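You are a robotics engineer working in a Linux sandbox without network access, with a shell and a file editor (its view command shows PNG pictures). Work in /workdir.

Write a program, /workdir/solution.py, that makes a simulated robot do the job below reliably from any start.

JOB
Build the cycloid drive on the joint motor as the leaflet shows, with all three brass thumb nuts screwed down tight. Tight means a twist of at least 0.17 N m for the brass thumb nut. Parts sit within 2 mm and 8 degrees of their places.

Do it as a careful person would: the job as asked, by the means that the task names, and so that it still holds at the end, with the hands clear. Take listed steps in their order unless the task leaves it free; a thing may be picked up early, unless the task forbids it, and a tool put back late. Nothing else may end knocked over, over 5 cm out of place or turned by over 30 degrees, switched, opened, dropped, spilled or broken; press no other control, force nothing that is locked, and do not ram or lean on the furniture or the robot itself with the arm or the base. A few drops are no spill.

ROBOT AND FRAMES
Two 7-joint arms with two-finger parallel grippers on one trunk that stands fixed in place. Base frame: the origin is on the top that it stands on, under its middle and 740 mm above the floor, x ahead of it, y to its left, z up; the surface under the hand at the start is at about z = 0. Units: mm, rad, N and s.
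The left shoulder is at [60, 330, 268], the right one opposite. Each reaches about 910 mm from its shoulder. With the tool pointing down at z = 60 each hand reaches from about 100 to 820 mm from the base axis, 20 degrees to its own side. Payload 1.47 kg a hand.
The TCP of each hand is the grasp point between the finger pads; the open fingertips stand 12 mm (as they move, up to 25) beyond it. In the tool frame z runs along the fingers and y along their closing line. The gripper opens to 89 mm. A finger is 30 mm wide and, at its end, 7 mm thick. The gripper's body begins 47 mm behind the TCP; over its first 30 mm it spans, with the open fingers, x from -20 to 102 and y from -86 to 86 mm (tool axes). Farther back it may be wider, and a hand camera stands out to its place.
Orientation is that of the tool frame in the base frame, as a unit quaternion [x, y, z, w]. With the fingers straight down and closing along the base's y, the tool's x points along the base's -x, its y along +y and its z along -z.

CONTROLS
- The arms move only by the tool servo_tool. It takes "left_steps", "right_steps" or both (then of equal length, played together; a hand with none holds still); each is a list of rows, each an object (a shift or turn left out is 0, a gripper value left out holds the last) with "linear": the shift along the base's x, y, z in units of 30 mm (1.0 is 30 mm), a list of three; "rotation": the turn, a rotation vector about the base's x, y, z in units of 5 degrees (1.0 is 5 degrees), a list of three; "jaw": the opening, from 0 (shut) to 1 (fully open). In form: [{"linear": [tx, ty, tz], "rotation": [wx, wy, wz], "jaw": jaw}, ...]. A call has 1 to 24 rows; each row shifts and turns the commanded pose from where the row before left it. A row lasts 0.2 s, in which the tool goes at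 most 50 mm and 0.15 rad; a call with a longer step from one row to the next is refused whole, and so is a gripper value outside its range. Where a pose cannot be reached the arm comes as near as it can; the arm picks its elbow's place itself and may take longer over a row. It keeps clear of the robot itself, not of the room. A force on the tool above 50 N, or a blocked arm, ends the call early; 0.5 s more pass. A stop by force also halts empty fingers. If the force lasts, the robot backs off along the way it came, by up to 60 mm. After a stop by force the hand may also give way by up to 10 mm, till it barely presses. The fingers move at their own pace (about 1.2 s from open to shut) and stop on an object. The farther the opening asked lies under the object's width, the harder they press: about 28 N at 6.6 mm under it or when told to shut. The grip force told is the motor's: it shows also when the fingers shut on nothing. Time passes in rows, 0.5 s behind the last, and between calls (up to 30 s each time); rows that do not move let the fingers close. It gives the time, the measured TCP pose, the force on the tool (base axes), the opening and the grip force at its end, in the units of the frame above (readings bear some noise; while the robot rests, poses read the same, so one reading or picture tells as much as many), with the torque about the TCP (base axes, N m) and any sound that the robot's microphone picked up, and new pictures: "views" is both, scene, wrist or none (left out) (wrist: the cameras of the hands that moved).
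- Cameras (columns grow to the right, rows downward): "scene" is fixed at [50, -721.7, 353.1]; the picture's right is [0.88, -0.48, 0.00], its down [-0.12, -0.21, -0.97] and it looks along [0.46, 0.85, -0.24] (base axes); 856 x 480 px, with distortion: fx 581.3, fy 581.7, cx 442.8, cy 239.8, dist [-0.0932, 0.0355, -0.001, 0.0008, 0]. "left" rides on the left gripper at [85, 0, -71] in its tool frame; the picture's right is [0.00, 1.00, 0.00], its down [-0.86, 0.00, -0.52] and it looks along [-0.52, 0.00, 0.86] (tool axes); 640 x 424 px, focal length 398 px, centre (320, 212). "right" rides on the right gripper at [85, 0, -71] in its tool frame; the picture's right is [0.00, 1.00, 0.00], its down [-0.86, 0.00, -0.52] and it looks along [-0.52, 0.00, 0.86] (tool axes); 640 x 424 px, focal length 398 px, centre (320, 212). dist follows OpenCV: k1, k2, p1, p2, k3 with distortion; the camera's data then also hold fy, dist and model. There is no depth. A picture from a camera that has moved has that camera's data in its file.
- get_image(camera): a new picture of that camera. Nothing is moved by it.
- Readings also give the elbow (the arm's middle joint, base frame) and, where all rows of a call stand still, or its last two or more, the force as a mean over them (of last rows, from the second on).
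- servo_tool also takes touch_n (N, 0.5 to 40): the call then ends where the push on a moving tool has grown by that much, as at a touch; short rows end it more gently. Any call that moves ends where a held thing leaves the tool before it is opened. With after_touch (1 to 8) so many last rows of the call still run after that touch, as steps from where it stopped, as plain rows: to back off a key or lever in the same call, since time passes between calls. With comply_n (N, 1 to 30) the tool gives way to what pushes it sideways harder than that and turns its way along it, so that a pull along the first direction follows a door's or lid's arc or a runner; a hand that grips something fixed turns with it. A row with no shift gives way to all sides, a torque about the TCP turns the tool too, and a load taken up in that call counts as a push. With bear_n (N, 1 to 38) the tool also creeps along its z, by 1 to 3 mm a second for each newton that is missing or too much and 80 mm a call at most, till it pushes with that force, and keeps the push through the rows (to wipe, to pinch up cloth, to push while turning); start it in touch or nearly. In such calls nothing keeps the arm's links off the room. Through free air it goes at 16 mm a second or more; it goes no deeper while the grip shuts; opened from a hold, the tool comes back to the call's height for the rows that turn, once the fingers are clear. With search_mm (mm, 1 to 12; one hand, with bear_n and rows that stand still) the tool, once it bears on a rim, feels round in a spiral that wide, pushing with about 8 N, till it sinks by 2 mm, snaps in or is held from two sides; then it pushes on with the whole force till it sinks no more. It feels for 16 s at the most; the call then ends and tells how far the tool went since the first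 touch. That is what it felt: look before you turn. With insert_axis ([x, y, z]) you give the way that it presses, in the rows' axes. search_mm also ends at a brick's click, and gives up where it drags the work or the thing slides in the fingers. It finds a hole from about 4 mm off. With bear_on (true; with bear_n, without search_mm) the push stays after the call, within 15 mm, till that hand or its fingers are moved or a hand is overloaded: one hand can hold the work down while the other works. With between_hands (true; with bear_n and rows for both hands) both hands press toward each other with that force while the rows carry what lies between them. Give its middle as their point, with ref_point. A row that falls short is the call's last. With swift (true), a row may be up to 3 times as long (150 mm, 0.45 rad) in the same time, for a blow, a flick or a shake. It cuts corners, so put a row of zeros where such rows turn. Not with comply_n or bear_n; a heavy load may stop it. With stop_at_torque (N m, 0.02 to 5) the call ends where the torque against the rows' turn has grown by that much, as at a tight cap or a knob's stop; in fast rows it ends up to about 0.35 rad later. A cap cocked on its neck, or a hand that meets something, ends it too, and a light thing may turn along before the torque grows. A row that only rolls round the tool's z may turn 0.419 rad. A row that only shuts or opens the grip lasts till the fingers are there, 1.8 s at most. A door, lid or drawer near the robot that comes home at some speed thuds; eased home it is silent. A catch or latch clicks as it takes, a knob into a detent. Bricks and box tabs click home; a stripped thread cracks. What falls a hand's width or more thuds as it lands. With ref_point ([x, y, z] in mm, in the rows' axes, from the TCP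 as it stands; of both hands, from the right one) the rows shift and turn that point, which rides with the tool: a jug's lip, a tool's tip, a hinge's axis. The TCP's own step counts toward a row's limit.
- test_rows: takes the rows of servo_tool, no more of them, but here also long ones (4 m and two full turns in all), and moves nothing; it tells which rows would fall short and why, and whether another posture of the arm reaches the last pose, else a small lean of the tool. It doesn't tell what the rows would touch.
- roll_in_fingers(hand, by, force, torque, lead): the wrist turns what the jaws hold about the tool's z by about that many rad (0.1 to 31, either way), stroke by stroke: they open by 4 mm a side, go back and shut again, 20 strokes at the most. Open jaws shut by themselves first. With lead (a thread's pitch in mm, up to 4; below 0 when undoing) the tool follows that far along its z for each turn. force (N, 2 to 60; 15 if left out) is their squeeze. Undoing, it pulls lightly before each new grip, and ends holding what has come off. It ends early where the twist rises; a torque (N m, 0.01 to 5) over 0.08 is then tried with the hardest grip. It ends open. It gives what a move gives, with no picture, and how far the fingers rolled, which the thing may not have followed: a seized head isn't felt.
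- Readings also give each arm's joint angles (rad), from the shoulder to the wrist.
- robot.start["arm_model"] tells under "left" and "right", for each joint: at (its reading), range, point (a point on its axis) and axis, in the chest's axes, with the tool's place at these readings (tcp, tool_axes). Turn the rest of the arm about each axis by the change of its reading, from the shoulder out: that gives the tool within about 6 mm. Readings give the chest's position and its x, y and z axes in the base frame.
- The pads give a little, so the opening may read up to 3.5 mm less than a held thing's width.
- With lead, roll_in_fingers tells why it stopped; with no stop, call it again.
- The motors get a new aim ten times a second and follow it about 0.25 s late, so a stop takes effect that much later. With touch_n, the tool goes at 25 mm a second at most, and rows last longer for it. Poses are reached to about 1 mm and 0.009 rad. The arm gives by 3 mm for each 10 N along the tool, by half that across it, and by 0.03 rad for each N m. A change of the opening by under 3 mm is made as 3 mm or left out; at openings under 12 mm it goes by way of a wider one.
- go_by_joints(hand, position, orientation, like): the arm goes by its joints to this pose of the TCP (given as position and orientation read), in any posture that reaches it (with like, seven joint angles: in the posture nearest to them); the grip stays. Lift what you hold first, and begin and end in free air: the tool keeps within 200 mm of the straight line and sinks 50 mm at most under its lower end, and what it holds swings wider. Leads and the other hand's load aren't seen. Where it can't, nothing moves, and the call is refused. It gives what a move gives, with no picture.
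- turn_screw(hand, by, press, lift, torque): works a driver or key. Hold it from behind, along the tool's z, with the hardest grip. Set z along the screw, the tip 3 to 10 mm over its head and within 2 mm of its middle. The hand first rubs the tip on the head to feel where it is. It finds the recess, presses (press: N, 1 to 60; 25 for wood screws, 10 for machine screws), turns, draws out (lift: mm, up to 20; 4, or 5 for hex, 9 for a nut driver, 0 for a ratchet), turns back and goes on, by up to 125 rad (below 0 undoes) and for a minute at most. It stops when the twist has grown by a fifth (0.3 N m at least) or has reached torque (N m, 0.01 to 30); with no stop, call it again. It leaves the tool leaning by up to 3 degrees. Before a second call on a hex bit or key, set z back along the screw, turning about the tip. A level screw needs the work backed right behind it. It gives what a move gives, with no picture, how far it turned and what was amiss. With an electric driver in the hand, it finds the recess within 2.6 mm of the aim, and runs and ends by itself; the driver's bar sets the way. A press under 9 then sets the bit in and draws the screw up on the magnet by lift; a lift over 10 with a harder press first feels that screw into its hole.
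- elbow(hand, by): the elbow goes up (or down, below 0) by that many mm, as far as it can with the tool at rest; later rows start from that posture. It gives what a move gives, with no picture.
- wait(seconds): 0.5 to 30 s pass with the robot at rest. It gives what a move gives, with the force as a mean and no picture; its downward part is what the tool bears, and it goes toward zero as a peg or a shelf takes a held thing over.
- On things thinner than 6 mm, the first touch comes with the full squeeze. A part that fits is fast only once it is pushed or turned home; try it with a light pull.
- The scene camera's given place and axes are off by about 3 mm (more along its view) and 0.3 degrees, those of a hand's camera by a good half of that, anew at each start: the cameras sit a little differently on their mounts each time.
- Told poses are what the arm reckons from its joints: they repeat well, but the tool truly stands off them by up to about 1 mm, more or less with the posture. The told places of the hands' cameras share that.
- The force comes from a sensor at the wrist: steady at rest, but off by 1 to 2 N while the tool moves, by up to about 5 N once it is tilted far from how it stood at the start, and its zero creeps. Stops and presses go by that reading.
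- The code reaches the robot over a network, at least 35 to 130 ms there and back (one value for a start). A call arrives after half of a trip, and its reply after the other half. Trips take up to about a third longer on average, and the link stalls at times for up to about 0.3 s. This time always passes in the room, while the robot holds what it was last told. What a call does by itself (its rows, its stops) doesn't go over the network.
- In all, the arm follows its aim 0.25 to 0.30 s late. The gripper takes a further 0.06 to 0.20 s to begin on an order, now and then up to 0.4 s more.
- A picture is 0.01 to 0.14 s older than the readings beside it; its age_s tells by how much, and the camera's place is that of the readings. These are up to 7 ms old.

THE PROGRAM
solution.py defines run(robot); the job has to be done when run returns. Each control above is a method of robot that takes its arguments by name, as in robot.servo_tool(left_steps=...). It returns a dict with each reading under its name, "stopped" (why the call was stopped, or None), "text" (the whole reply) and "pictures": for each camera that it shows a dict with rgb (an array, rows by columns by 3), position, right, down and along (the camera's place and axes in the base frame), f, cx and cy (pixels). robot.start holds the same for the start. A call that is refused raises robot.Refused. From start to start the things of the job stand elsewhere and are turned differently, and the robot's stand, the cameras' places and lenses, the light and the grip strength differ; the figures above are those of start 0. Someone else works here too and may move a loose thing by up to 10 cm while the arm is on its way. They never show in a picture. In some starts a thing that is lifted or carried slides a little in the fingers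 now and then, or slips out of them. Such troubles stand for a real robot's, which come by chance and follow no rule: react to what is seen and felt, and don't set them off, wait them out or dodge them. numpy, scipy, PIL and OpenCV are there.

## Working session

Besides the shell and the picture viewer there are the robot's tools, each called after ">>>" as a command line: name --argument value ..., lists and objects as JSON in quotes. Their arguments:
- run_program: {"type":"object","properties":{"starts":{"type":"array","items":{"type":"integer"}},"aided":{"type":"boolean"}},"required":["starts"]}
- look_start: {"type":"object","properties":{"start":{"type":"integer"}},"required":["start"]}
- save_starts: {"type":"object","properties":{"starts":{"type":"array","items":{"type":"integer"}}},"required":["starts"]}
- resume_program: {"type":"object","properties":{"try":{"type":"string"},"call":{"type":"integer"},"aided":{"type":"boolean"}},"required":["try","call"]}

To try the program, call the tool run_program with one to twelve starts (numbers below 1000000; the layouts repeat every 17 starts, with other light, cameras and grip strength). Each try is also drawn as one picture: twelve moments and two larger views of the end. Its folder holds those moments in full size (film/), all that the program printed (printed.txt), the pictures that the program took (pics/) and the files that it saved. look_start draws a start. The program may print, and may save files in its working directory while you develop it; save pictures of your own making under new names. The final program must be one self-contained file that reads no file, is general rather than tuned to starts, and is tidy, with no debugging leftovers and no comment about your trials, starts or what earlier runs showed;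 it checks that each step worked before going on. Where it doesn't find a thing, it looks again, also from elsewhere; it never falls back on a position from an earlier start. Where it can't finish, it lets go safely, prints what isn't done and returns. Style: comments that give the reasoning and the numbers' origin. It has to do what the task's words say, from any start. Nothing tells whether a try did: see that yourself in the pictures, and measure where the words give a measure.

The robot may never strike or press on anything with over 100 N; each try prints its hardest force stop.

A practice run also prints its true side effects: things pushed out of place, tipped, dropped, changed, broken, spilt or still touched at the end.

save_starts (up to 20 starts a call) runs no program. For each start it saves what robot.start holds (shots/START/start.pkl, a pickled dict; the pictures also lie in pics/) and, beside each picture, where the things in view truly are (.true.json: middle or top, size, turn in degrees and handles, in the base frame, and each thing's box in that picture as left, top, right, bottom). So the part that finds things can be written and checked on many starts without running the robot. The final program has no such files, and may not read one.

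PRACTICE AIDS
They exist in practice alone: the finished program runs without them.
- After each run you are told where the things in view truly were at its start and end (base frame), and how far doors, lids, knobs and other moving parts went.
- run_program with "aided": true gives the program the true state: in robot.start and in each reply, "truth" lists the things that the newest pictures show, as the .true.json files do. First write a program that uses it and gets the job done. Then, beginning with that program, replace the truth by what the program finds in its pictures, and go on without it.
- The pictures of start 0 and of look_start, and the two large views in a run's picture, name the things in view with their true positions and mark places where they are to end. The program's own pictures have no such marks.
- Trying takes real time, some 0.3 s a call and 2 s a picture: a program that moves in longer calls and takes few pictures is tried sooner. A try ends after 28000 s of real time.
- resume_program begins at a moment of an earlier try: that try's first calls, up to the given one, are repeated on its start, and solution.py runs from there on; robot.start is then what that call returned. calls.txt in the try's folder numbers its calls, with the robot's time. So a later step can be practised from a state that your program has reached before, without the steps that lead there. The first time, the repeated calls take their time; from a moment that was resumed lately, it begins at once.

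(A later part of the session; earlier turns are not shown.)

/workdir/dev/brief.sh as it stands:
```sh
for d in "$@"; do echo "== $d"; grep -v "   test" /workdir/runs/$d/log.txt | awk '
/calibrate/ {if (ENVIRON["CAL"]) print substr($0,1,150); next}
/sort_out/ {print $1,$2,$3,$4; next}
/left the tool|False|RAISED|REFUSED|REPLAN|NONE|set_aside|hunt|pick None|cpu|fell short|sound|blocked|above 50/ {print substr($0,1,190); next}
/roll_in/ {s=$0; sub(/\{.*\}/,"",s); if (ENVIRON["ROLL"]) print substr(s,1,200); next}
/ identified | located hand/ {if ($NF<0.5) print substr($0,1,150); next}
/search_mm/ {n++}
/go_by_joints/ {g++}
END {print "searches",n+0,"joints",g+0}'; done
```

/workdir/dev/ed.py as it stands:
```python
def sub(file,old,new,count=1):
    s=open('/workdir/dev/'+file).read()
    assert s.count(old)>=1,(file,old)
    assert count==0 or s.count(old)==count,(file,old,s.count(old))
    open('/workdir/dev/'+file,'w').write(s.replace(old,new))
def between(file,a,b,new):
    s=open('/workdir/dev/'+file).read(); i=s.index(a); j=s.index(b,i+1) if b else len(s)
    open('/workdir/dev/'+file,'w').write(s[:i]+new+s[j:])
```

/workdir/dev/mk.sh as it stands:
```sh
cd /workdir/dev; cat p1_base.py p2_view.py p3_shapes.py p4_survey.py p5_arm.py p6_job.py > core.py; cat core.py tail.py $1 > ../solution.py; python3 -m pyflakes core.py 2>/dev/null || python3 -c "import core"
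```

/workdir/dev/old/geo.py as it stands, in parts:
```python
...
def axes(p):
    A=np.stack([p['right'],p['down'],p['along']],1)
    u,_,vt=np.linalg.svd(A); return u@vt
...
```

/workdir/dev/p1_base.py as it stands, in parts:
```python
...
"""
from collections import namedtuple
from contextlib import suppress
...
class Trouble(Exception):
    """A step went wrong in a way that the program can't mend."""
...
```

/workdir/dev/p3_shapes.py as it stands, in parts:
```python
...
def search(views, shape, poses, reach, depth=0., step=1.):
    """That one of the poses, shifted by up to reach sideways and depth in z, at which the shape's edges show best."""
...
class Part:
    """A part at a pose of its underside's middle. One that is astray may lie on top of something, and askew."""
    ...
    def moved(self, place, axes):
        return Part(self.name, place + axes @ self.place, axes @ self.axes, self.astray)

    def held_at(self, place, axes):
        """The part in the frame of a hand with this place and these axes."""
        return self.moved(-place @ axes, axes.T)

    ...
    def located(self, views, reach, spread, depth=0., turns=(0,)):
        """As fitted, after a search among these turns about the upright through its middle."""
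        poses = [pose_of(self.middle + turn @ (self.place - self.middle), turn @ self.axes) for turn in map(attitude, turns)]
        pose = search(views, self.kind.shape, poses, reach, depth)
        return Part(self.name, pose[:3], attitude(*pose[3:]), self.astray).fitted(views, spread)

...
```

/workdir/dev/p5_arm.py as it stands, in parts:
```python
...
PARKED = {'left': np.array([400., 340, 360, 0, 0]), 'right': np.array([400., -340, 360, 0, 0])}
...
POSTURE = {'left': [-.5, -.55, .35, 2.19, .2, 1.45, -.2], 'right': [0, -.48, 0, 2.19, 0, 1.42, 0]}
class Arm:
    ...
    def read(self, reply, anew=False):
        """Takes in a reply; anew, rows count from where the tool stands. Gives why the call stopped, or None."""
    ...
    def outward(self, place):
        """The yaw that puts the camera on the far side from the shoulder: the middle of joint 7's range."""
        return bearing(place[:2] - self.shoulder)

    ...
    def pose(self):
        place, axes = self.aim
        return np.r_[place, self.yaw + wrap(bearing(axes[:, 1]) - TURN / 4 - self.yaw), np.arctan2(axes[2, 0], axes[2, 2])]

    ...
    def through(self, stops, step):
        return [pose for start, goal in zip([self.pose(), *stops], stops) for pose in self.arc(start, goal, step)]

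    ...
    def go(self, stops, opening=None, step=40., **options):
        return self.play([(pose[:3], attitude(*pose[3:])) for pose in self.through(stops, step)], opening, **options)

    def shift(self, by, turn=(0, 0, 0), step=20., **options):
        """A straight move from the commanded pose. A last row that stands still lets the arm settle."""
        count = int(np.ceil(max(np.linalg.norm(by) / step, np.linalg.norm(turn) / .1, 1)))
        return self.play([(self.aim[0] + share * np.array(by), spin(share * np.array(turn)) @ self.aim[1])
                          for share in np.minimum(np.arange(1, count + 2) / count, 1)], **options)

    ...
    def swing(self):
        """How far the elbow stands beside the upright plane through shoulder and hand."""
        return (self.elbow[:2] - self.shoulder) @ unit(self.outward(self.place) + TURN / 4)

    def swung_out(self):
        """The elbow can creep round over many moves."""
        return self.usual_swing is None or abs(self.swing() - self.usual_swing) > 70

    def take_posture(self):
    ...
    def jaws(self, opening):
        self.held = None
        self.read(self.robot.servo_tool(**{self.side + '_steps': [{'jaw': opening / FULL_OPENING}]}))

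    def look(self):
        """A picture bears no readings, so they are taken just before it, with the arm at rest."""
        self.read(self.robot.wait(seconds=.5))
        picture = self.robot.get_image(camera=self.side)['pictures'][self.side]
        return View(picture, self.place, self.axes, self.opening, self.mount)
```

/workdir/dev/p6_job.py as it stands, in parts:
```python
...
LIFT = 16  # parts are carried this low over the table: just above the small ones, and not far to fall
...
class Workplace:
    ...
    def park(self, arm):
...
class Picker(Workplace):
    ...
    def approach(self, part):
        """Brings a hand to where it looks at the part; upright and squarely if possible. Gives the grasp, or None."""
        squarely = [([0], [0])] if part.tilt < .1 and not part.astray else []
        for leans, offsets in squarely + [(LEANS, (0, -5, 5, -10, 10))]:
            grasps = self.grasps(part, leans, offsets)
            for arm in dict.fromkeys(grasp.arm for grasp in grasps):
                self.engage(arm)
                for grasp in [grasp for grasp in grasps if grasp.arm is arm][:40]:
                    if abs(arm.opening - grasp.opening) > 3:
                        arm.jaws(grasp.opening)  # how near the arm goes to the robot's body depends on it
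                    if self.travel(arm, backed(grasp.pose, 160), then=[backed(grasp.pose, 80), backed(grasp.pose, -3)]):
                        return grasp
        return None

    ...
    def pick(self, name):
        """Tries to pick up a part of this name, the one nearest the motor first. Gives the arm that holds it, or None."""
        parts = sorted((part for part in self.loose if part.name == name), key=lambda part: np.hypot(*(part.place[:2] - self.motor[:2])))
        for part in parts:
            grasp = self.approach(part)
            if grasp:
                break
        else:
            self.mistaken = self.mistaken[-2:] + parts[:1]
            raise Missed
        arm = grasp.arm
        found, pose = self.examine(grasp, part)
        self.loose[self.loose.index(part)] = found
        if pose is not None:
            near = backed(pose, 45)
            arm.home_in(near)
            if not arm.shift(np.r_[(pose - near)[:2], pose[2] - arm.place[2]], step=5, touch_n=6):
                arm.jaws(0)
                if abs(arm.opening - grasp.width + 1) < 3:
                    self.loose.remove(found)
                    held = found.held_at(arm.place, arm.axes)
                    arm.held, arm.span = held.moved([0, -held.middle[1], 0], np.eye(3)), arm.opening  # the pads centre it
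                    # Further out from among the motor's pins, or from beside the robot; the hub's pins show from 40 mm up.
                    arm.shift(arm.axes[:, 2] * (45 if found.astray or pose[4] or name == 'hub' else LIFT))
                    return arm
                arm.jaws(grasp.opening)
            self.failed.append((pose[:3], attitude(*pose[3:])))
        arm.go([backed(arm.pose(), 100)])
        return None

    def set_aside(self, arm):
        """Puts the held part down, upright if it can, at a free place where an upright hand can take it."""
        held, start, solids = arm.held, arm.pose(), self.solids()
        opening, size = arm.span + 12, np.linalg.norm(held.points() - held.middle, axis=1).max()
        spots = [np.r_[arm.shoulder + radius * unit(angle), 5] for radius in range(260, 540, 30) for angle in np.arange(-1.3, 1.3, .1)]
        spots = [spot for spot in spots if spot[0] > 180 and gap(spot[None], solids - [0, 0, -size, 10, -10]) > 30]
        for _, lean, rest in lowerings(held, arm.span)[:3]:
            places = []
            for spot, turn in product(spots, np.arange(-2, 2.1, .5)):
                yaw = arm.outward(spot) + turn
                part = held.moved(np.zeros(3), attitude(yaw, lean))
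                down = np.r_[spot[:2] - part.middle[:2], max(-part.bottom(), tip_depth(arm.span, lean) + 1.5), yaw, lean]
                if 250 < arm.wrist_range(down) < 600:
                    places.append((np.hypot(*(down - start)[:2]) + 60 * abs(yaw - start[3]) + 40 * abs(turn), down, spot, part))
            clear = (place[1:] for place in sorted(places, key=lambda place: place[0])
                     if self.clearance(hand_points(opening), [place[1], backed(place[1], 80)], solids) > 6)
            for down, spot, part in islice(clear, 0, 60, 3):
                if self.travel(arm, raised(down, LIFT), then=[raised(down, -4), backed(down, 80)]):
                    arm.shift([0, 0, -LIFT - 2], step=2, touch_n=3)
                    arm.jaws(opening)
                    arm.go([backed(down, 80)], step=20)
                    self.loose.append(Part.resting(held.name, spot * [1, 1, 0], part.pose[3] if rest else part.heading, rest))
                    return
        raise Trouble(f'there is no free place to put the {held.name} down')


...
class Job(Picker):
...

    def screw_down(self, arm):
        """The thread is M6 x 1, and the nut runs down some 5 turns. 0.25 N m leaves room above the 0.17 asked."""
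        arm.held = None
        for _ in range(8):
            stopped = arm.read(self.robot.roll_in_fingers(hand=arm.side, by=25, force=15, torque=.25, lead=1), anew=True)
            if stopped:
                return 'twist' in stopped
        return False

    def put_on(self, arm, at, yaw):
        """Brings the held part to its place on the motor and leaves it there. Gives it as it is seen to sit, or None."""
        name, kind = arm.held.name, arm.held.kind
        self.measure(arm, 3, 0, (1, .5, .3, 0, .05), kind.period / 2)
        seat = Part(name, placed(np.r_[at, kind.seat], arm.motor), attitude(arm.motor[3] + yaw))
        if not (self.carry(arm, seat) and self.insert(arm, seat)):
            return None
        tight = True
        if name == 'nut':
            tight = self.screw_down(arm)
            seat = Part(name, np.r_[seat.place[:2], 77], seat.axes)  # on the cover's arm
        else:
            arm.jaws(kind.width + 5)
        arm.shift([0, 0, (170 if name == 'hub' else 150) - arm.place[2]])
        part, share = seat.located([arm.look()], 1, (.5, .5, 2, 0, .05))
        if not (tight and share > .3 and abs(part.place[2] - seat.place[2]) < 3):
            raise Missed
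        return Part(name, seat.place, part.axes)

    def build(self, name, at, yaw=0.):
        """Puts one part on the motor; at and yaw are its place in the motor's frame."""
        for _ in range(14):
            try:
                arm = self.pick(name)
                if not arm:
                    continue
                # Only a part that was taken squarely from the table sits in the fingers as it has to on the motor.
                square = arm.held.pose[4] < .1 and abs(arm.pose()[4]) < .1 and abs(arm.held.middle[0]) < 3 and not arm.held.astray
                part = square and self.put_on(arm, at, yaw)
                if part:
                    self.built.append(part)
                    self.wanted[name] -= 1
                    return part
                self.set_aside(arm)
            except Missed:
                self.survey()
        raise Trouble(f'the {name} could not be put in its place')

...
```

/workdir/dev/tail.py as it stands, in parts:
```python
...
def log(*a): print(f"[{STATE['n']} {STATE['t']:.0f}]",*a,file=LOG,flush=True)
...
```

```bash
cd /workdir/dev; CAL=1 ROLL=1 sh brief.sh 022_start0; grep approach ../runs/022_start0/log.txt | cut -c1-200
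```

```text
== 022_start0
[47 62] calibrate left motor [335.62  30.05] 0.0003 mount [ 0.09 -1.25 -1.09  1.17 -0.82 -0.55] cam -91.3 leaflet [566.   -70.     0.     0.03]
[65 87] calibrate right motor [335.01  29.9 ] 0.0006 mount [ 0.01 -2.42 -0.52  1.48  0.62  0.36] cam -92.5 leaflet [566.   -70.     0.     0.03]
[65 87] sort_out 16/16
[76 112] identified roller [392.4  136.45   7.  ] tilt 0.00 yaw 0.00 share 0.46
[77 113] examine RAISED Missed()
[105 149] sort_out 16/16
[254 328] set_aside roller [200.48 111.22   7.  ] tilt 0.00 yaw -0.45 hand [204.84  49.75  91.86  -1.5   -0.7 ]
[440 535] set_aside hub [ 274.59 -183.19   36.  ] tilt 0.00 yaw 0.37 hand [ 308.1  -160.27  129.64    0.6    -0.3 ]
[542 714]    roll_in_fingers right  [397.7, 29.8, 108.6] [-0.3, -0.2, -0.5] 35.5  ['fingers rolled: 18.326']
[543 774]    roll_in_fingers right  [397.7, 29.9, 105.7] [-0.4, -0.3, -0.3] 36.4  ['fingers rolled: 15.708']
[544 808]    roll_in_fingers right  [397.6, 29.1, 104.7] [-0.2, 0.1, -0.3] 35.5 the twist at the wrist rose to the torque asked for ['fingers rolled: 4.032']
[568 895]    roll_in_fingers right  [303.8, 84.9, 108.6] [-0.4, 0.0, 0.0] 35.5  ['fingers rolled: 18.326']
[569 955]    roll_in_fingers right  [303.4, 85.0, 104.9] [-0.5, 0.1, 0.0] 35.5  ['fingers rolled: 15.708']
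[570 989]    roll_in_fingers right  [303.6, 84.5, 102.9] [-0.7, 0.1, -0.3] 35.2 the twist at the wrist rose to the torque asked for ['fingers rolled: 4.032']
[598 1087]    roll_in_fingers left  [303.3, -24.6, 108.9] [-0.2, -1.4, -0.1] 36.0  ['fingers rolled: 18.5']
[599 1149]    roll_in_fingers left  [303.7, -24.4, 105.5] [0.0, -1.5, 0.2] 36.4  ['fingers rolled: 15.708']
[600 1206]    roll_in_fingers left  [303.9, -24.3, 102.0] [0.2, -1.2, -0.1] 36.0 it turns too hard, or the strokes slip, at about 0.24 N m ['fingers rolled: 4.643']
[603 1209] put_on RAISED Missed()
[632 1242] sort_out 0/1
[658 1269] sort_out 0/1
[675 1291] hunt nut* [302.  -24.   77.5] tilt 0.00 yaw 0.00
[693 1326]    servo_tool right {} [291.8, -52.5, 126.5] [0.1, -0.2, -0.2] 0.0 stopped in row 3 (right hand): the held thing left the tool; the commanded pose is now the []
[693 1326] play RAISED Missed()
[721 1360] sort_out 0/1
[747 1388] sort_out 0/1
[764 1410] hunt nut* [304.  -26.   85.5] tilt 0.00 yaw 0.00
[773 1432] examine REPLAN
[774 1433] pick None
[791 1457]    servo_tool right {} [291.2, -60.9, 124.1] [-0.6, -0.2, -0.1] 0.0 stopped in row 3 (right hand): the held thing left the tool; the commanded pose is now the []
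[791 1457] play RAISED Missed()
[819 1489] sort_out 0/1
[845 1517] sort_out 0/1
[863 1540] hunt nut* [302.  -26.   77.5] tilt 0.00 yaw 0.00
[880 1572]    servo_tool right {} [298.4, -32.4, 149.0] [-0.6, -0.3, -0.6] 0.0 stopped in row 4 (right hand): the held thing left the tool; the commanded pose is now the []
[880 1572] play RAISED Missed()
[908 1607] sort_out 0/1
[934 1636] sort_out 0/1
[951 1658] hunt nut* [302.  -24.   77.5] tilt 0.00 yaw 0.00
[967 1690]    servo_tool right {} [296.0, -30.9, 149.0] [-0.9, -0.8, -0.4] 0.0 stopped in row 4 (right hand): the held thing left the tool; the commanded pose is now the []
[967 1690] play RAISED Missed()
[995 1726] sort_out 0/1
[1021 1754] sort_out 0/1
[1038 1776] hunt nut* [302.  -26.   77.5] tilt 0.00 yaw 0.00
[1053 1806]    servo_tool right {} [298.9, -33.7, 148.0] [-1.0, -1.0, -0.6] 0.0 stopped in row 4 (right hand): the held thing left the tool; the commanded pose is now the []
[1053 1806] play RAISED Missed()
[1081 1841] sort_out 0/1
[1108 1872] sort_out 0/1
[1125 1895] hunt nut* [302.  -26.   77.5] tilt 0.00 yaw 0.00
[1145 1930]    servo_tool right {} [293.4, -54.2, 125.7] [-1.0, -0.9, -0.3] 0.0 stopped in row 3 (right hand): the held thing left the tool; the commanded pose is now the []
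[1145 1930] play RAISED Missed()
[1173 1963] sort_out 0/1
[1199 1992] sort_out 0/1
[1217 2015] hunt nut* [302.  -24.   77.5] tilt 0.00 yaw 0.00
[1235 2049]    servo_tool right {} [296.7, -32.1, 148.2] [-0.7, -0.6, -0.7] 0.0 stopped in row 4 (right hand): the held thing left the tool; the commanded pose is now the []
[1235 2049] play RAISED Missed()
[1263 2083] sort_out 0/1
[1289 2111] sort_out 0/1
[1306 2133] hunt nut* [302.  -26.   77.5] tilt 0.00 yaw 0.00
[1323 2167]    servo_tool right {} [298.0, -32.7, 148.7] [-1.1, -0.4, -0.4] 0.0 stopped in row 4 (right hand): the held thing left the tool; the commanded pose is now the []
[1323 2167] play RAISED Missed()
[1351 2201] sort_out 0/1
[1377 2232] sort_out 0/1
[1394 2254] hunt nut* [302.  -26.   77.5] tilt 0.00 yaw 0.00
[1409 2284]    servo_tool right {} [298.3, -33.3, 149.5] [-1.6, -0.9, -0.7] 0.0 stopped in row 4 (right hand): the held thing left the tool; the commanded pose is now the []
[1409 2284] play RAISED Missed()
[1437 2317] sort_out 0/1
[1464 2349] sort_out 0/1
[1481 2371] hunt nut* [302.  -24.   77.5] tilt 0.00 yaw 0.00
[1498 2404]    servo_tool right {} [297.1, -31.6, 150.1] [-1.9, -0.3, -0.2] 0.0 stopped in row 4 (right hand): the held thing left the tool; the commanded pose is now the []
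[1498 2404] play RAISED Missed()
[1526 2439] sort_out 0/1
[1552 2468] sort_out 0/1
[1570 2491] hunt nut* [304.  -26.   85.5] tilt 0.00 yaw 0.00
[1584 2519]    servo_tool left {} [298.6, -16.0, 146.8] [-0.2, -1.4, -0.9] 0.0 stopped in row 4 (left hand): the held thing left the tool; the commanded pose is now the  []
[1584 2519] play RAISED Missed()
[1614 2555] sort_out 0/1
[1640 2584] sort_out 0/1
[1657 2607] hunt nut* [302.  -26.   77.5] tilt 0.00 yaw 0.00
[1678 2641]    servo_tool right {} [297.7, -47.1, 126.2] [-1.8, -0.6, -0.7] 0.0 stopped in row 3 (right hand): the held thing left the tool; the commanded pose is now the []
[1678 2641] play RAISED Missed()
[1706 2673] sort_out 0/1
[1732 2700] sort_out 0/1
[1749 2722] hunt nut* [302.  -24.   77.5] tilt 0.00 yaw 0.00
[1751 2733] cpu 209 elbow y (448.0, 163, [220.0, 187.0, 187.9])
searches 1 joints 14
[71 108] approach roller [391.95 136.24   7.  ] tilt 0.00 yaw 0.94 left [391.95 136.24  28.1    1.57   0.  ] cost -9.8 elbow [ 21.2 296.  561. ] swing -49
[108 158] approach roller [424.3  188.46   7.  ] tilt 0.00 yaw -0.68 left [424.3  188.46  28.1   -0.26   0.  ] cost -11.7 elbow [ 48.  327.  564.9] swing -7
[135 190] approach roller [390.94 216.15   7.  ] tilt 0.00 yaw -0.31 left [390.94 216.15  28.1   -1.31   0.  ] cost -12.5 elbow [ 11.1 353.9 560.9] swing 7
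[163 220] approach roller [220.64 187.36   7.  ] tilt 0.00 yaw -0.61 left [220.64 187.36  28.1   -0.79   0.  ] cost -11.2 elbow [-115.   448.   478.1] swing -29
[188 247] approach roller [396.92 255.45   7.  ] tilt 0.00 yaw -0.89 left [396.92 255.45  28.1   -0.26   0.  ] cost -13.4 elbow [  2.9 349.  560. ] swing 6
[213 276] approach roller [553.45 264.91   7.  ] tilt 0.00 yaw -0.27 left [553.45 264.91  28.1   -0.26   0.  ] cost -11.9 elbow [149.9 315.9 550.9] swing -2
[239 309] approach roller [101.76 256.19   7.  ] tilt 0.00 yaw -0.32 left [106.65 247.73  31.06  -1.05  -0.7 ] cost -5.3 elbow [ 37.1 324.  565. ] swing -23
[256 330] approach roller [200.48 111.22   7.  ] tilt 0.00 yaw -0.45 left [200.48 111.22  28.1   -1.05   0.  ] cost -12.0 elbow [-74.9 424.9 516. ] swing -63
[281 359] approach roller [362.11 354.73   7.  ] tilt 0.00 yaw -0.76 left [362.11 354.73  28.1   -0.     0.  ] cost -12.6 elbow [-46.9 334.  546.1] swing 13
[310 394] approach roller [359.02 455.45   7.  ] tilt 0.00 yaw -0.96 left [359.02 455.45  28.1    0.52   0.  ] cost -12.9 elbow [-27.  322.1 552.9] swing 26
[340 444] approach small bearing [ 266. -176.    7.] tilt 0.00 yaw 0.00 right [ 266.   -176.     28.1     0.52    0.  ] cost -9.8 elbow [-134.  -310.9  492.9] swing 132
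[367 475] approach disc [ 333.47 -166.57   14.  ] tilt 0.00 yaw 0.49 right [ 333.47 -166.57   35.3     0.52    0.  ] cost -13.0 elbow [ -69.1 -272.8  529.8] swing 115
[425 516] approach hub [ 174. -218.   36.] tilt 0.00 yaw 0.00 right [ 185.16 -206.84   53.2     0.79   -0.3 ] cost -8.3 elbow [-123.  -275.   496.1] swing 168
[445 544] approach hub [ 274.59 -183.19   36.  ] tilt 0.00 yaw 0.37 right [ 274.59 -183.19   57.1     0.52    0.  ] cost -11.9 elbow [-107.  -366.   511.9] swing 65
[470 572] approach large bearing [488.  16.   5.] tilt 0.00 yaw 0.00 right [488.    16.    26.65   1.31   0.  ] cost -10.1 elbow [ 188. -267.  529.] swing -31
[495 600] approach cover [ 458.34 -165.62   12.5 ] tilt 0.00 yaw 0.01 right [ 458.34 -165.62   31.48    0.26    0.  ] cost -13.0 elbow [  83.  -315.1  564.2] swing 5
[521 631] approach nut [262.05 131.11   7.5 ] tilt 0.00 yaw 0.34 right [262.05 131.11  28.6    1.83   0.  ] cost -6.5 elbow [ 122.9 -253.   547.9] swing -27
[549 814] approach nut [ 198.49 -113.42    7.5 ] tilt 0.00 yaw 0.97 right [ 198.49 -113.42   28.6     1.05    0.  ] cost -11.9 elbow [-100.  -407.9  506.8] swing 93
[578 1002] approach nut [420.48 374.89   7.5 ] tilt 0.00 yaw -0.98 left [420.48 374.89  28.6   -0.     0.  ] cost -11.6 elbow [ 19.1 337.9 562.9] swing 13
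[681 1314] approach nut* [302.  -24.   77.5] tilt 0.00 yaw 0.00 right [294.93 -31.07  98.6    0.79   0.  ] cost -4.4 elbow [   3.  -337.   560.1] swing 41
[767 1426] approach nut* [304.  -26.   85.5] tilt 0.00 yaw 0.00 left [299.   -17.34 106.6   -1.05   0.  ] cost -7.3 elbow [ 36.9 317.  565.1] swing -26
[779 1445] approach nut* [304.12 -24.29  81.98] tilt 0.02 yaw -0.00 right [299.12 -32.95 103.08   1.05   0.  ] cost -5.5 elbow [  15.  -346.1  562.2] swing 25
[868 1560] approach nut* [302.  -26.   77.5] tilt 0.00 yaw 0.00 right [297.   -34.66  98.6    1.05   0.  ] cost -5.2 elbow [  20. -354.  562.] swing 16
[957 1679] approach nut* [302.  -24.   77.5] tilt 0.00 yaw 0.00 right [294.93 -31.07  98.6    0.79   0.  ] cost -4.4 elbow [  26.9 -356.   562.8] swing 10
[1043 1795] approach nut* [302.  -26.   77.5] tilt 0.00 yaw 0.00 right [297.   -34.66  98.6    1.05   0.  ] cost -5.2 elbow [  36.  -366.1  563. ] swing -4
[1131 1916] approach nut* [302.  -26.   77.5] tilt 0.00 yaw 0.00 right [297.   -34.66  98.6    1.05   0.  ] cost -5.2 elbow [   0.  -334.9  559.1] swing 44
[1222 2035] approach nut* [302.  -24.   77.5] tilt 0.00 yaw 0.00 right [294.93 -31.07  98.6    0.79   0.  ] cost -4.4 elbow [   6.9 -342.2  561. ] swing 34
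[1312 2155] approach nut* [302.  -26.   77.5] tilt 0.00 yaw 0.00 right [297.   -34.66  98.6    1.05   0.  ] cost -5.2 elbow [  18.9 -352.   561.8] swing 18
[1399 2273] approach nut* [302.  -26.   77.5] tilt 0.00 yaw 0.00 right [297.   -34.66  98.6    1.05   0.  ] cost -5.2 elbow [  25.9 -359.   562. ] swing 8
[1486 2391] approach nut* [302.  -24.   77.5] tilt 0.00 yaw 0.00 right [294.93 -31.07  98.6    0.79   0.  ] cost -4.4 elbow [  33. -363.  563.] swing 1
[1573 2507] approach nut* [304.  -26.   85.5] tilt 0.00 yaw 0.00 left [299.   -17.34 106.6   -1.05   0.  ] cost -7.3 elbow [ 28.  309.  562.9] swing -38
[1663 2627] approach nut* [302.  -26.   77.5] tilt 0.00 yaw 0.00 right [297.   -34.66  98.6    1.05   0.  ] cost -5.2 elbow [   8.  -343.2  560.9] swing 32
```

```bash
cd /workdir/dev; python3 - <<'E'
import pickle,numpy as np
L=pickle.load(open('layouts.pkl','rb'))
for k,v in L.items():
    P=[(n,np.array(p,float)) for (n,p) in v]
    lf=[p for n,p in P if 'leaflet' in n]
    ys=[p[1] for n,p in P if 'leaf' not in n]
    near=[(n[:8],p.astype(int).tolist(),int(np.hypot(*(p-[60,330])))) for n,p in P if np.hypot(*(p-[60,330]))<260]
    print(k,lf,min(ys),max(ys),near)
E
grep -h "rolled" ../runs/01[345]*/log.txt | grep -v "\.[0-9]  \[" | sed 's/.*\] [0-9.]* //' | cut -c1-70 | sort | uniq -c | sort -rn | head -20; grep -n "force on the tool\|above\|50" ../runs/022_start0/log.txt | grep -v "as much as" | grep stopped | head -3 | cut -c1-250; cat ../runs/022_start0/printed.txt
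```

```text
0 [array([657., -69.])] -219.0 454.0 [('bronze r', [221, 187], 215)]
1 [] -236.0 416.0 [('bronze r', [196, 221], 174), ('bronze r', [277, 272], 224)]
2 [] -312.0 469.0 [('bronze r', [288, 376], 232), ('bronze r', [224, 348], 164)]
3 [] -331.0 367.0 [('bronze r', [160, 367], 106), ('bronze r', [203, 150], 229), ('brass th', [174, 201], 172)]
4 [] -211.0 343.0 [('bronze r', [243, 232], 207), ('bronze r', [222, 302], 164), ('bronze r', [290, 250], 243)]
5 [] -343.0 356.0 [('bronze r', [175, 121], 238), ('bronze r', [292, 356], 233), ('bronze r', [205, 268], 157), ('brass th', [150, 233], 132), ('brass th', [212, 325], 152)]
6 [array([668.,  20.])] -303.0 334.0 [('bronze r', [286, 249], 240)]
7 [array([664., 130.])] -236.0 421.0 [('brass th', [297, 303], 238)]
8 [] -295.0 314.0 [('bronze r', [219, 186], 214), ('brass th', [190, 269], 143)]
9 [] -372.0 304.0 [('bronze r', [183, 246], 148), ('bronze r', [149, 239], 127), ('bronze r', [233, 250], 190), ('bronze r', [299, 304], 240)]
10 [array([609.,  98.])] -200.0 465.0 [('bronze r', [290, 248], 244), ('bronze r', [187, 318], 127), ('brass th', [161, 95], 255), ('brass th', [271, 372], 215)]
11 [array([630.,  74.])] -267.0 303.0 [('bronze r', [164, 288], 112), ('bronze r', [272, 277], 218)]
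12 [array([619.,  -7.])] -224.0 426.0 [('bronze r', [209, 362], 152), ('bronze r', [162, 182], 179), ('brass th', [251, 242], 210)]
13 [] -291.0 304.0 [('bronze r', [229, 239], 191), ('bronze r', [125, 135], 205)]
14 [] -345.0 262.0 [('bronze r', [128, 241], 112), ('bronze r', [249, 259], 201), ('bronze r', [177, 237], 149)]
15 [] -243.0 483.0 [('bronze r', [164, 229], 144), ('brass th', [295, 276], 241), ('brass th', [266, 424], 226)]
16 [] -285.0 265.0 [('bronze r', [246, 265], 197)]
     16 the twist at the wrist rose to the torque asked for ['fingers rolled: 
328:[691 1324]    servo_tool right {} [295.3, -32.8, 107.7] [-0.1, -0.6, -0.2] 24.0 stopped in row 3 (right hand): the force on the tool passed its limit at 50 N (the reading []
356:[789 1455]    servo_tool right {} [297.4, -35.1, 107.0] [-0.8, -1.7, 2.0] 23.1 stopped in row 3 (right hand): the force on the tool passed its limit at 50 N (the reading []
422:[1143 1929]    servo_tool right {} [298.0, -33.8, 108.0] [-1.7, -1.1, -0.5] 23.1 stopped in row 3 (right hand): the force on the tool passed its limit at 50 N (the reading []
Not finished: the nut could not be put in its place. Still to be put on: {'nut': 1}
```

```bash
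cd /workdir/dev; cat > e.py <<'E'
from ed import *
sub('p1_base.py','from collections import','import re\nfrom collections import')
sub('p5_arm.py',"self.usual_swing) > 70","self.usual_swing) > 30")
between('p6_job.py','    def screw_down','    def put_on','''    def screw_down(self, arm):
        """The thread is M6 x 1, and the nut runs down some 6 turns. Tells whether it took well over the 0.17 N m asked."""
        arm.held = None
        for _ in range(8):
            stopped = arm.read(self.robot.roll_in_fingers(hand=arm.side, by=25, force=15, torque=.25, lead=1), anew=True) or ''
            slipped = re.search(r'about ([\\d.]+) N m', stopped)  # a weak grip slips a little short of the torque
            if 'rose to the torque' in stopped or slipped and float(slipped[1]) >= .19:
                return True
        return False

    def sits(self, arm, seat):
        """The part as it is seen on its seat, or None. In doubt, the hand looks again from another side."""
        for turn in (0, -.7 * np.sign(arm.yaw - arm.outward(seat.place))):
            arm.go([np.r_[arm.aim[0][:2], 170 if seat.name == 'hub' else 150, arm.pose()[3] + turn, 0]], step=20)
            part, share = seat.located([arm.look()], 1, (.5, .5, 2, 0, .05))
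            if share > .35 and abs(part.place[2] - seat.place[2]) < 3:
                return Part(seat.name, seat.place, part.axes)
        return None

''')
between('p6_job.py',"        arm.shift([0, 0, (170 if name",'    def build','''        part = self.sits(arm, seat)
        if not (part and tight):
            raise Missed
        return part

''')
between('p6_job.py','''                    self.loose.remove(found)''','''                arm.jaws(grasp.opening)
            self.failed''','''                    return self.lift(arm, found)
''')
sub('p6_job.py','''    def set_aside''','''    def lift(self, arm, part):
        held = part.held_at(arm.place, arm.axes)
        arm.held, arm.span = held.moved([0, -held.middle[1], 0], np.eye(3)), arm.opening  # the pads have centred it
        self.loose.remove(part)
        # Further out from among the motor's pins or from beside the robot; the hub's pins show from 40 mm up.
        far = part.astray or abs(arm.pose()[4]) > .1 or part.name == 'hub'
        if 'force' in (arm.shift(arm.axes[:, 2] * (45 if far else LIFT), step=5, touch_n=10) or ''):
            arm.jaws(arm.span + 6)
            raise Trouble(f'the {part.name} is stuck')
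        return arm

    def set_aside''')
E
python3 e.py; sh mk.sh
```

```text
(no output)
```

>>> run_program --starts '[9,8,14,10]' --aided true

```text
start 9: the program ran to its end; ended at 580 s after 432 calls; force stops 0; side effects: pressed on wally- with the arm or base; picture: runs/023_start9/film.png
truly, at the start (base frame, mm): bronze roller middle [286.0, -186.0, 7.0], turned -135.0 degrees; bronze roller middle [183.0, 246.0, 7.0], turned 90.0 degrees; bronze roller middle [283.0, 81.0, 7.0], turned 161.0 degrees; bronze roller middle [436.0, 47.0, 7.0], turned -27.0 degrees; bronze roller middle [522.0, -46.0, 7.0], turned 87.0 degrees; bronze roller middle [149.0, 239.0, 7.0], turned -121.0 degrees; bronze roller middle [233.0, 250.0, 7.0], turned -108.0 degrees; bronze roller middle [299.0, 304.0, 7.0], turned -176.0 degrees; small bearing middle [326.0, -372.0, 7.0], turned 36.0 degrees; large bearing middle [215.0, -81.0, 5.0], turned -64.0 degrees; lobed disc middle [158.0, 38.0, 9.0], turned -93.0 degrees; output hub middle [147.0, -242.0, 25.0], turned 176.0 degrees; three-armed cover middle [421.0, -329.0, 9.0], turned -85.0 degrees; brass thumb nut middle [380.0, 209.0, 7.0], turned 148.0 degrees; brass thumb nut middle [514.0, 38.0, 7.0], turned -135.0 degrees; brass thumb nut middle [460.0, -91.0, 7.0], turned -94.0 degrees
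truly, at the end (base frame, mm): bronze roller middle [375.0, -70.0, 53.0], turned -165.0 degrees; bronze roller middle [306.0, -98.0, 53.0], turned 45.0 degrees; bronze roller middle [335.0, -30.0, 53.0], turned 154.0 degrees; bronze roller middle [364.0, -42.0, 53.0], turned -49.0 degrees; bronze roller middle [306.0, -42.0, 53.0], turned -161.0 degrees; bronze roller middle [335.0, -110.0, 53.0], turned -148.0 degrees; bronze roller middle [295.0, -70.0, 53.0], turned -137.0 degrees; bronze roller middle [299.0, 304.0, 7.0], turned -176.0 degrees; small bearing middle [326.0, -372.0, 7.0], turned 36.0 degrees; large bearing middle [215.0, -81.0, 5.0], turned -64.0 degrees; lobed disc middle [158.0, 38.0, 9.0], turned -93.0 degrees; output hub middle [147.0, -242.0, 25.0], turned 176.0 degrees; three-armed cover middle [421.0, -329.0, 9.0], turned -85.0 degrees; brass thumb nut middle [380.0, 209.0, 7.0], turned 148.0 degrees; brass thumb nut middle [514.0, 38.0, 7.0], turned -135.0 degrees; brass thumb nut middle [460.0, -91.0, 7.0], turned -94.0 degrees
Not finished: it found no way there; nothing moved. Still to be put on: {'roller': 1, 'small bearing': 1, 'disc': 1, 'hub': 1, 'large bearing': 1, 'cover': 1, 'nut': 3}

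start 8: the program ran to its end; ended at 1188 s after 645 calls; force stops 0; side effects: none; picture: runs/023_start8/film.png
truly, at the start (base frame, mm): bronze roller middle [361.0, 112.0, 7.0], turned -8.0 degrees; bronze roller middle [179.0, 27.0, 7.0], turned -47.0 degrees; bronze roller middle [219.0, 186.0, 7.0], turned -169.0 degrees; bronze roller middle [278.0, 171.0, 7.0], turned 146.0 degrees; bronze roller middle [191.0, -46.0, 7.0], turned 39.0 degrees; bronze roller middle [212.0, -7.0, 7.0], turned 81.0 degrees; bronze roller middle [418.0, 314.0, 7.0], turned -123.0 degrees; bronze roller middle [318.0, 129.0, 7.0], turned 51.0 degrees; small bearing middle [480.0, -165.0, 7.0], turned -70.0 degrees; large bearing middle [235.0, -295.0, 5.0], turned 107.0 degrees; lobed disc middle [494.0, -40.0, 9.0], turned -179.0 degrees; output hub middle [123.0, -213.0, 25.0], turned 66.0 degrees; three-armed cover middle [398.0, -293.0, 9.0], turned -36.0 degrees; brass thumb nut middle [377.0, -136.0, 7.0], turned -143.0 degrees; brass thumb nut middle [190.0, 269.0, 7.0], turned 32.0 degrees; brass thumb nut middle [306.0, 225.0, 7.0], turned 3.0 degrees
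truly, at the end (base frame, mm): bronze roller middle [364.0, 8.0, 53.0], turned -23.0 degrees; bronze roller middle [295.0, -20.0, 53.0], turned -17.0 degrees; bronze roller middle [335.0, -60.0, 53.0], turned -177.0 degrees; bronze roller middle [307.0, -48.0, 53.0], turned 93.0 degrees; bronze roller middle [335.0, 20.0, 53.0], turned 61.0 degrees; bronze roller middle [375.0, -20.0, 53.0], turned 13.0 degrees; bronze roller middle [364.0, -48.0, 53.0], turned -176.0 degrees; bronze roller middle [307.0, 9.0, 53.0], turned 36.0 degrees; large bearing middle [335.0, -20.0, 74.0], turned 130.0 degrees; lobed disc middle [336.0, -23.0, 55.0], turned 168.0 degrees; output hub middle [335.0, -20.0, 73.0], turned 64.0 degrees; three-armed cover middle [328.0, -7.0, 80.0], turned 30.0 degrees; brass thumb nut middle [398.0, -20.0, 83.0], turned 161.0 degrees; brass thumb nut middle [303.0, -75.0, 83.0], turned -22.0 degrees; brass thumb nut middle [303.0, 35.0, 83.0], turned -45.0 degrees
The drive is built and its three nuts are tight.

start 14: the program ran to its end; ended at 1397 s after 785 calls; force stops 0; side effects: none; picture: runs/023_start14/film.png
truly, at the start (base frame, mm): bronze roller middle [480.0, 116.0, 7.0], turned -147.0 degrees; bronze roller middle [128.0, 241.0, 7.0], turned 34.0 degrees; bronze roller middle [150.0, -46.0, 7.0], turned -59.0 degrees; bronze roller middle [249.0, 259.0, 7.0], turned 40.0 degrees; bronze roller middle [177.0, 237.0, 7.0], turned 52.0 degrees; bronze roller middle [201.0, -127.0, 7.0], turned -84.0 degrees; bronze roller middle [203.0, 84.0, 7.0], turned 100.0 degrees; bronze roller middle [363.0, 223.0, 7.0], turned 51.0 degrees; small bearing middle [167.0, 10.0, 7.0], turned 27.0 degrees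; large bearing middle [187.0, -345.0, 5.0], turned 75.0 degrees; lobed disc middle [83.0, -140.0, 9.0], turned -91.0 degrees; output hub middle [350.0, -266.0, 25.0], turned -111.0 degrees; three-armed cover middle [414.0, -65.0, 9.0], turned 61.0 degrees; brass thumb nut middle [385.0, 88.0, 7.0], turned -84.0 degrees; brass thumb nut middle [318.0, 262.0, 7.0], turned 69.0 degrees; brass thumb nut middle [242.0, 132.0, 7.0], turned -153.0 degrees
truly, at the end (base frame, mm): bronze roller middle [257.0, -42.0, 53.0], turned 130.0 degrees; bronze roller middle [314.0, -99.0, 53.0], turned 13.0 degrees; bronze roller middle [314.0, -42.0, 53.0], turned -74.0 degrees; bronze roller middle [285.0, -111.0, 53.0], turned 15.0 degrees; bronze roller middle [256.0, -98.0, 53.0], turned 24.0 degrees; bronze roller middle [325.0, -70.0, 53.0], turned -139.0 degrees; bronze roller middle [285.0, -30.0, 53.0], turned 77.0 degrees; bronze roller middle [245.0, -70.0, 53.0], turned 21.0 degrees; large bearing middle [285.0, -70.0, 74.0], turned 121.0 degrees; lobed disc middle [285.0, -71.0, 55.0], turned -90.0 degrees; output hub middle [285.0, -70.0, 73.0], turned -89.0 degrees; three-armed cover middle [277.0, -56.0, 80.0], turned 30.0 degrees; brass thumb nut middle [348.0, -70.0, 83.0], turned -130.0 degrees; brass thumb nut middle [253.0, -125.0, 83.0], turned -9.0 degrees; brass thumb nut middle [253.0, -16.0, 83.0], turned 169.0 degrees; cycloid drive leaflet middle [614.0, -136.0, 133.0], turned -89.0 degrees
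The drive is built and its three nuts are tight.

start 10: the program ran to its end; ended at 1219 s after 597 calls; force stops 0; side effects: none; picture: runs/023_start10/film.png
truly, at the start (base frame, mm): bronze roller middle [290.0, 248.0, 7.0], turned 171.0 degrees; bronze roller middle [388.0, 290.0, 7.0], turned -88.0 degrees; bronze roller middle [335.0, 340.0, 7.0], turned 146.0 degrees; bronze roller middle [328.0, 465.0, 7.0], turned 103.0 degrees; bronze roller middle [176.0, 21.0, 7.0], turned 165.0 degrees; bronze roller middle [187.0, 318.0, 7.0], turned 63.0 degrees; large bearing middle [163.0, -91.0, 5.0], turned -59.0 degrees; lobed disc middle [86.0, -200.0, 9.0], turned -9.0 degrees; output hub middle [439.0, 23.0, 25.0], turned -67.0 degrees; three-armed cover middle [340.0, -152.0, 9.0], turned 34.0 degrees; brass thumb nut middle [457.0, 123.0, 7.0], turned 66.0 degrees; brass thumb nut middle [161.0, 95.0, 7.0], turned -116.0 degrees; brass thumb nut middle [271.0, 372.0, 7.0], turned 150.0 degrees; cycloid drive leaflet middle [609.0, 98.0, 133.0], turned -93.0 degrees
truly, at the end (base frame, mm): bronze roller middle [285.0, 120.0, 53.0], turned 142.0 degrees; bronze roller middle [257.0, 108.0, 53.0], turned -162.0 degrees; bronze roller middle [285.0, 40.0, 53.0], turned 94.0 degrees; bronze roller middle [313.0, 52.0, 53.0], turned 28.0 degrees; bronze roller middle [313.0, 108.0, 53.0], turned -150.0 degrees; bronze roller middle [245.0, 80.0, 53.0], turned 173.0 degrees; bronze roller middle [325.0, 80.0, 53.0], turned 68.0 degrees; bronze roller middle [257.0, 51.0, 53.0], turned 1.0 degrees; large bearing middle [285.0, 80.0, 74.0], turned -59.0 degrees; lobed disc middle [284.0, 77.0, 55.0], turned 13.0 degrees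; output hub middle [285.0, 80.0, 73.0], turned -38.0 degrees; three-armed cover middle [277.0, 94.0, 80.0], turned 30.0 degrees; brass thumb nut middle [254.0, 134.0, 83.0], turned 71.0 degrees; brass thumb nut middle [348.0, 80.0, 83.0], turned -136.0 degrees; brass thumb nut middle [254.0, 25.0, 83.0], turned 49.0 degrees; cycloid drive leaflet middle [609.0, 98.0, 133.0], turned -93.0 degrees
The drive is built and its three nuts are tight.
```

```bash
cd /workdir/dev; sh brief.sh $(cd ../runs; ls -d 023*)
```

```text
== 023_start10
[65 88] sort_out 16/16
[224 294] set_aside roller [314.82 278.35   7.  ] tilt 0.00 yaw -0.20 hand [343.98 272.43 107.34  -0.2   -0.3 ]
[234 307] identified roller [315.23 278.2    7.  ] tilt 0.00 yaw -0.00 share 0.45
[235 309] examine RAISED Missed()
[263 342] sort_out 11/11
[399 523] set_aside disc [ 241.14 -143.49   14.  ] tilt 0.00 yaw 0.28 hand [ 250.52 -109.71  110.83    1.3    -0.45]
[597 1219] cpu 35 elbow y (487.2, 564, [253.3, 134.7, 360.2])
searches 1 joints 9
== 023_start14
[66 88] sort_out 15/16
[95 128] sort_out 15/16
[111 154] hunt roller* [ 202. -128.   10.] tilt 0.00 yaw 0.00
[130 187] set_aside roller [259.58  62.13   7.  ] tilt 0.00 yaw -0.04 hand [224.95  63.57 107.95   3.1   -0.3 ]
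[315 397] set_aside roller [274.59 183.19   7.  ] tilt 0.00 yaw 0.18 hand [299.36 166.24 106.34  -0.6   -0.3 ]
[389 500] set_aside roller [274.59 183.19   7.  ] tilt 0.00 yaw -0.05 hand [292.17 148.65 103.66  -1.1   -0.45]
[474 630] play the arm fell short [288.6 -68.8 146. ]
[530 708] set_aside large bearing [ 320. -330.    5.] tilt 0.00 yaw 0.01 hand [ 354.42 -330.    102.58    0.     -0.45]
[751 1207] set_aside nut [308.39 253.16   7.5 ] tilt 0.00 yaw -0.04 hand [318.17 250.14 108.76  -0.3   -0.  ]
[785 1397] cpu 58 elbow y (385.0, 1, [366.8, 136.9, 368.1])
searches 2 joints 10
== 023_start8
[66 88] sort_out 16/16
[380 469] set_aside hub [ 274.59 -183.19   36.  ] tilt 0.00 yaw 0.00 hand [ 306.74 -161.2   129.61    0.6    -0.3 ]
[459 531] set_aside large bearing [ 299.48 -228.75    5.  ] tilt 0.00 yaw 0.14 hand [ 317.88 -220.97  106.88    0.4    -0.3 ]
[615 999] set_aside nut [288.17 205.35   7.5 ] tilt 0.00 yaw 0.02 hand [310.25 193.29 106.57  -0.5   -0.3 ]
[645 1188] cpu 40 elbow y (459.1, 1, [437.8, 265.5, 300.5])
searches 0 joints 9
== 023_start9
[66 91] sort_out 16/16
[269 341] set_aside roller [288.17 205.35   7.  ] tilt 0.00 yaw 0.00 hand [318.13 205.35 106.35   0.    -0.3 ]
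[314 412]    servo_tool left {} [243.8, 141.5, 47.0] [-0.4, 0.0, 0.0] 0.0 stopped in row 9 (left hand): the held thing left the tool; the commanded pose is now the  []
[314 412] play RAISED Missed()
[344 450] sort_out 10/10
[353 464] examine REPLAN
[354 466] pick None
[373 492]    servo_tool left {} [190.9, 158.5, 46.8] [-0.5, 0.3, -0.1] 14.0 stopped in row 4 (left hand): the arm was blocked (forearm on something outside); the comm []
[375 496]    servo_tool left {} [259.0, 54.0, 48.9] [-0.6, -0.1, 0.4] 14.0 stopped in row 12 (left hand): the arm was blocked (forearm on something outside); the com []
[377 499]    servo_tool left {} [251.2, 60.5, 48.8] [-0.4, -0.1, 0.2] 14.0 stopped in row 4 (left hand): the arm was blocked (forearm on something outside); the comm []
[379 502]    servo_tool left {} [258.4, 54.2, 46.1] [-0.5, -0.1, 0.1] 14.0 stopped in row 7 (left hand): the arm was blocked (forearm on something outside); the comm []
[381 504]    servo_tool left {} [262.2, 69.2, 45.6] [-0.4, -0.1, 0.1] 14.0 stopped in row 4 (left hand): the arm was blocked (forearm on something outside); the comm []
[383 507]    servo_tool left {} [309.3, 74.0, 46.0] [-0.7, -0.1, -0.2] 14.0 stopped in row 6 (left hand): the arm was blocked (forearm on something outside); the comm []
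[385 509]    servo_tool left {} [283.1, 89.5, 44.8] [-0.4, -0.2, -0.1] 14.0 stopped in row 5 (left hand): the arm was blocked (forearm on something outside); the comm []
[388 514]    servo_tool left {'touch_n': 3} [254.0, 114.9, 35.2] [-0.6, -0.1, 0.0] 14.0 stopped in row 6 (left hand): the arm was blocked (forearm on something outside); the comm []
[390 517] set_aside roller [240.27 102.84   7.  ] tilt 0.00 yaw 0.74 hand [305.55 162.64  59.99  -2.4    1.15]
[392 519]    servo_tool left {} [302.8, 158.4, 63.3] [-0.5, -0.2, 0.2] 26.0 stopped in row 2 (left hand): the arm was blocked (forearm on something outside); the comm []
[422 568]    servo_tool left {} [439.9, 181.7, 360.2] [-0.4, 0.1, -0.1] 18.8 stopped in row 23 (left hand): the arm was blocked (forearm on something outside); the com []
[424 571]    servo_tool left {} [438.1, 185.3, 361.2] [-0.5, 0.1, 0.0] 18.8 stopped in row 3 (left hand): the arm was blocked (forearm on something outside); the comm []
[425 572] REFUSED go_by_joints it found no way there; nothing moved
[427 574]    servo_tool left {} [437.3, 194.0, 362.1] [-0.4, 0.0, 0.2] 18.8 stopped in row 3 (left hand): the arm was blocked (forearm on something outside); the comm []
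[429 576]    servo_tool left {} [434.9, 202.1, 362.6] [-0.3, 0.0, 0.2] 18.8 stopped in row 3 (left hand): the arm was blocked (forearm on something outside); the comm []
[431 580] cpu 27 elbow y (444.9, 422, [439.9, 181.7, 360.2])
searches 1 joints 8
```

```bash
cd /workdir/dev; sed -n '/^\[35[0-9] /,/^\[375 /p' ../runs/023_start9/log.txt | grep -v "located" | cut -c1-220; cat > exp_elbow.py <<'E'
def _run(robot):
    j=Job(robot)
    for a in j.arms[::-1]: j.park(a)
    a=j.arms[0]; D=[]
    def to(x,y,z,t,lean):
        p=np.array([x,y,z,0,lean],float); p[3]=a.outward(p)+t
        way=a.through([p],35); ys=[]
        for i in range(0,len(way),5):
            s=a.go(way[i:i+5]); w=robot.wait(seconds=.5); D.append((way[i:i+5],w['left_joint angles'],w['left_elbow'])); ys.append(w['left_elbow'][1])
            if s: break
        log((x,y,t,lean),s,'max y',max(ys),a.elbow,f'swing {a.swing():.0f}',w['left_joint angles'])
    for post in ([-.5,-.55,.35,2.19,.2,1.45,-.2],[-1.0,-.7,.85,2.19,.55,1.45,-.4]):
        POSTURE['left']=post; a.go([PARKED['left']]); a.take_posture(); w=robot.wait(seconds=.5); D.append((None,w['left_joint angles'],w['left_elbow'])); log('posture',a.elbow,w['left_joint angles'])
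        for t in ((220,187,220,0,0),(330,0,200,0,0),(150,239,220,0,-.45),(290,205,200,0,-.3),(330,0,200,-1.5,0),(230,130,200,-1.5,0),(240,100,180,-1.5,1.15),(330,0,200,1.5,0),(330,450,200,0,0),(230,130,200,1.5,0),(330,0,200,0,0)): to(*t)
    pickle.dump(D,open('D.pkl','wb'))
E
sh mk.sh exp_elbow.py
```

```text
[352 463] identified roller [192.35 171.71   7.06] tilt 1.57 yaw 1.04 share 0.92
[353 464] examine REPLAN
[354 466] pick None
[357 472]    go_by_joints left {} [399.9, 339.6, 359.9] [-0.4, 0.0, 0.2] 24.0  []
[360 478] approach roller [192.35 171.71   7.06] tilt 1.57 yaw 1.04 left [187.3  163.08  28.16  -2.1    0.  ] cost -5.5 elbow [-152.   423.   454.8] swing -112
[362 479] identified roller [191.92 171.59   6.98] tilt 1.57 yaw 1.01 share 0.74
[365 482] identified roller [192.   171.9    7.02] tilt 1.57 yaw -2.11 share 0.76
[371 490] pick roller [-10.13   0.   -21.53] tilt 1.57 yaw -0.00 w 14.0 at [187.4 163.   44.5]
[373 492]    servo_tool left {} [190.9, 158.5, 46.8] [-0.5, 0.3, -0.1] 14.0 stopped in row 4 (left hand): the arm was blocked (forearm on something outside); the comm []
[375 496]    servo_tool left {} [259.0, 54.0, 48.9] [-0.6, -0.1, 0.4] 14.0 stopped in row 12 (left hand): the arm was blocked (forearm on something outside); the com []
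```

>>> run_program --starts '[7]' --aided true

```text
start 7: the program ran to its end; ended at 169 s after 130 calls; force stops 0; side effects: none; picture: runs/024_start7/film.png
truly, at the start (base frame, mm): bronze roller middle [513.0, 153.0, 7.0], turned 140.0 degrees; bronze roller middle [417.0, 346.0, 7.0], turned 89.0 degrees; bronze roller middle [234.0, 119.0, 7.0], turned 41.0 degrees; bronze roller middle [316.0, 421.0, 7.0], turned 105.0 degrees; bronze roller middle [449.0, 231.0, 7.0], turned -173.0 degrees; bronze roller middle [158.0, 63.0, 7.0], turned 61.0 degrees; bronze roller middle [505.0, 92.0, 7.0], turned -112.0 degrees; small bearing middle [459.0, 21.0, 7.0], turned 28.0 degrees; large bearing middle [382.0, -236.0, 5.0], turned -10.0 degrees; lobed disc middle [501.0, -83.0, 9.0], turned 169.0 degrees; output hub middle [400.0, -108.0, 25.0], turned 35.0 degrees; three-armed cover middle [246.0, -39.0, 9.0], turned -100.0 degrees; brass thumb nut middle [463.0, 287.0, 7.0], turned -166.0 degrees; brass thumb nut middle [505.0, 6.0, 7.0], turned 107.0 degrees; brass thumb nut middle [297.0, 303.0, 7.0], turned 42.0 degrees; cycloid drive leaflet middle [664.0, 130.0, 133.0], turned -90.0 degrees
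truly, at the end (base frame, mm): bronze roller middle [513.0, 153.0, 7.0], turned 140.0 degrees; bronze roller middle [417.0, 346.0, 7.0], turned 89.0 degrees; bronze roller middle [234.0, 119.0, 7.0], turned 41.0 degrees; bronze roller middle [316.0, 421.0, 7.0], turned 105.0 degrees; bronze roller middle [449.0, 231.0, 7.0], turned -173.0 degrees; bronze roller middle [158.0, 63.0, 7.0], turned 61.0 degrees; bronze roller middle [505.0, 92.0, 7.0], turned -112.0 degrees; small bearing middle [459.0, 21.0, 7.0], turned 28.0 degrees; large bearing middle [382.0, -236.0, 5.0], turned -10.0 degrees; lobed disc middle [501.0, -83.0, 9.0], turned 169.0 degrees; output hub middle [400.0, -108.0, 25.0], turned 35.0 degrees; three-armed cover middle [246.0, -39.0, 9.0], turned -100.0 degrees; brass thumb nut middle [463.0, 287.0, 7.0], turned -166.0 degrees; brass thumb nut middle [505.0, 6.0, 7.0], turned 107.0 degrees; brass thumb nut middle [297.0, 303.0, 7.0], turned 42.0 degrees; cycloid drive leaflet middle [664.0, 130.0, 133.0], turned -90.0 degrees
```

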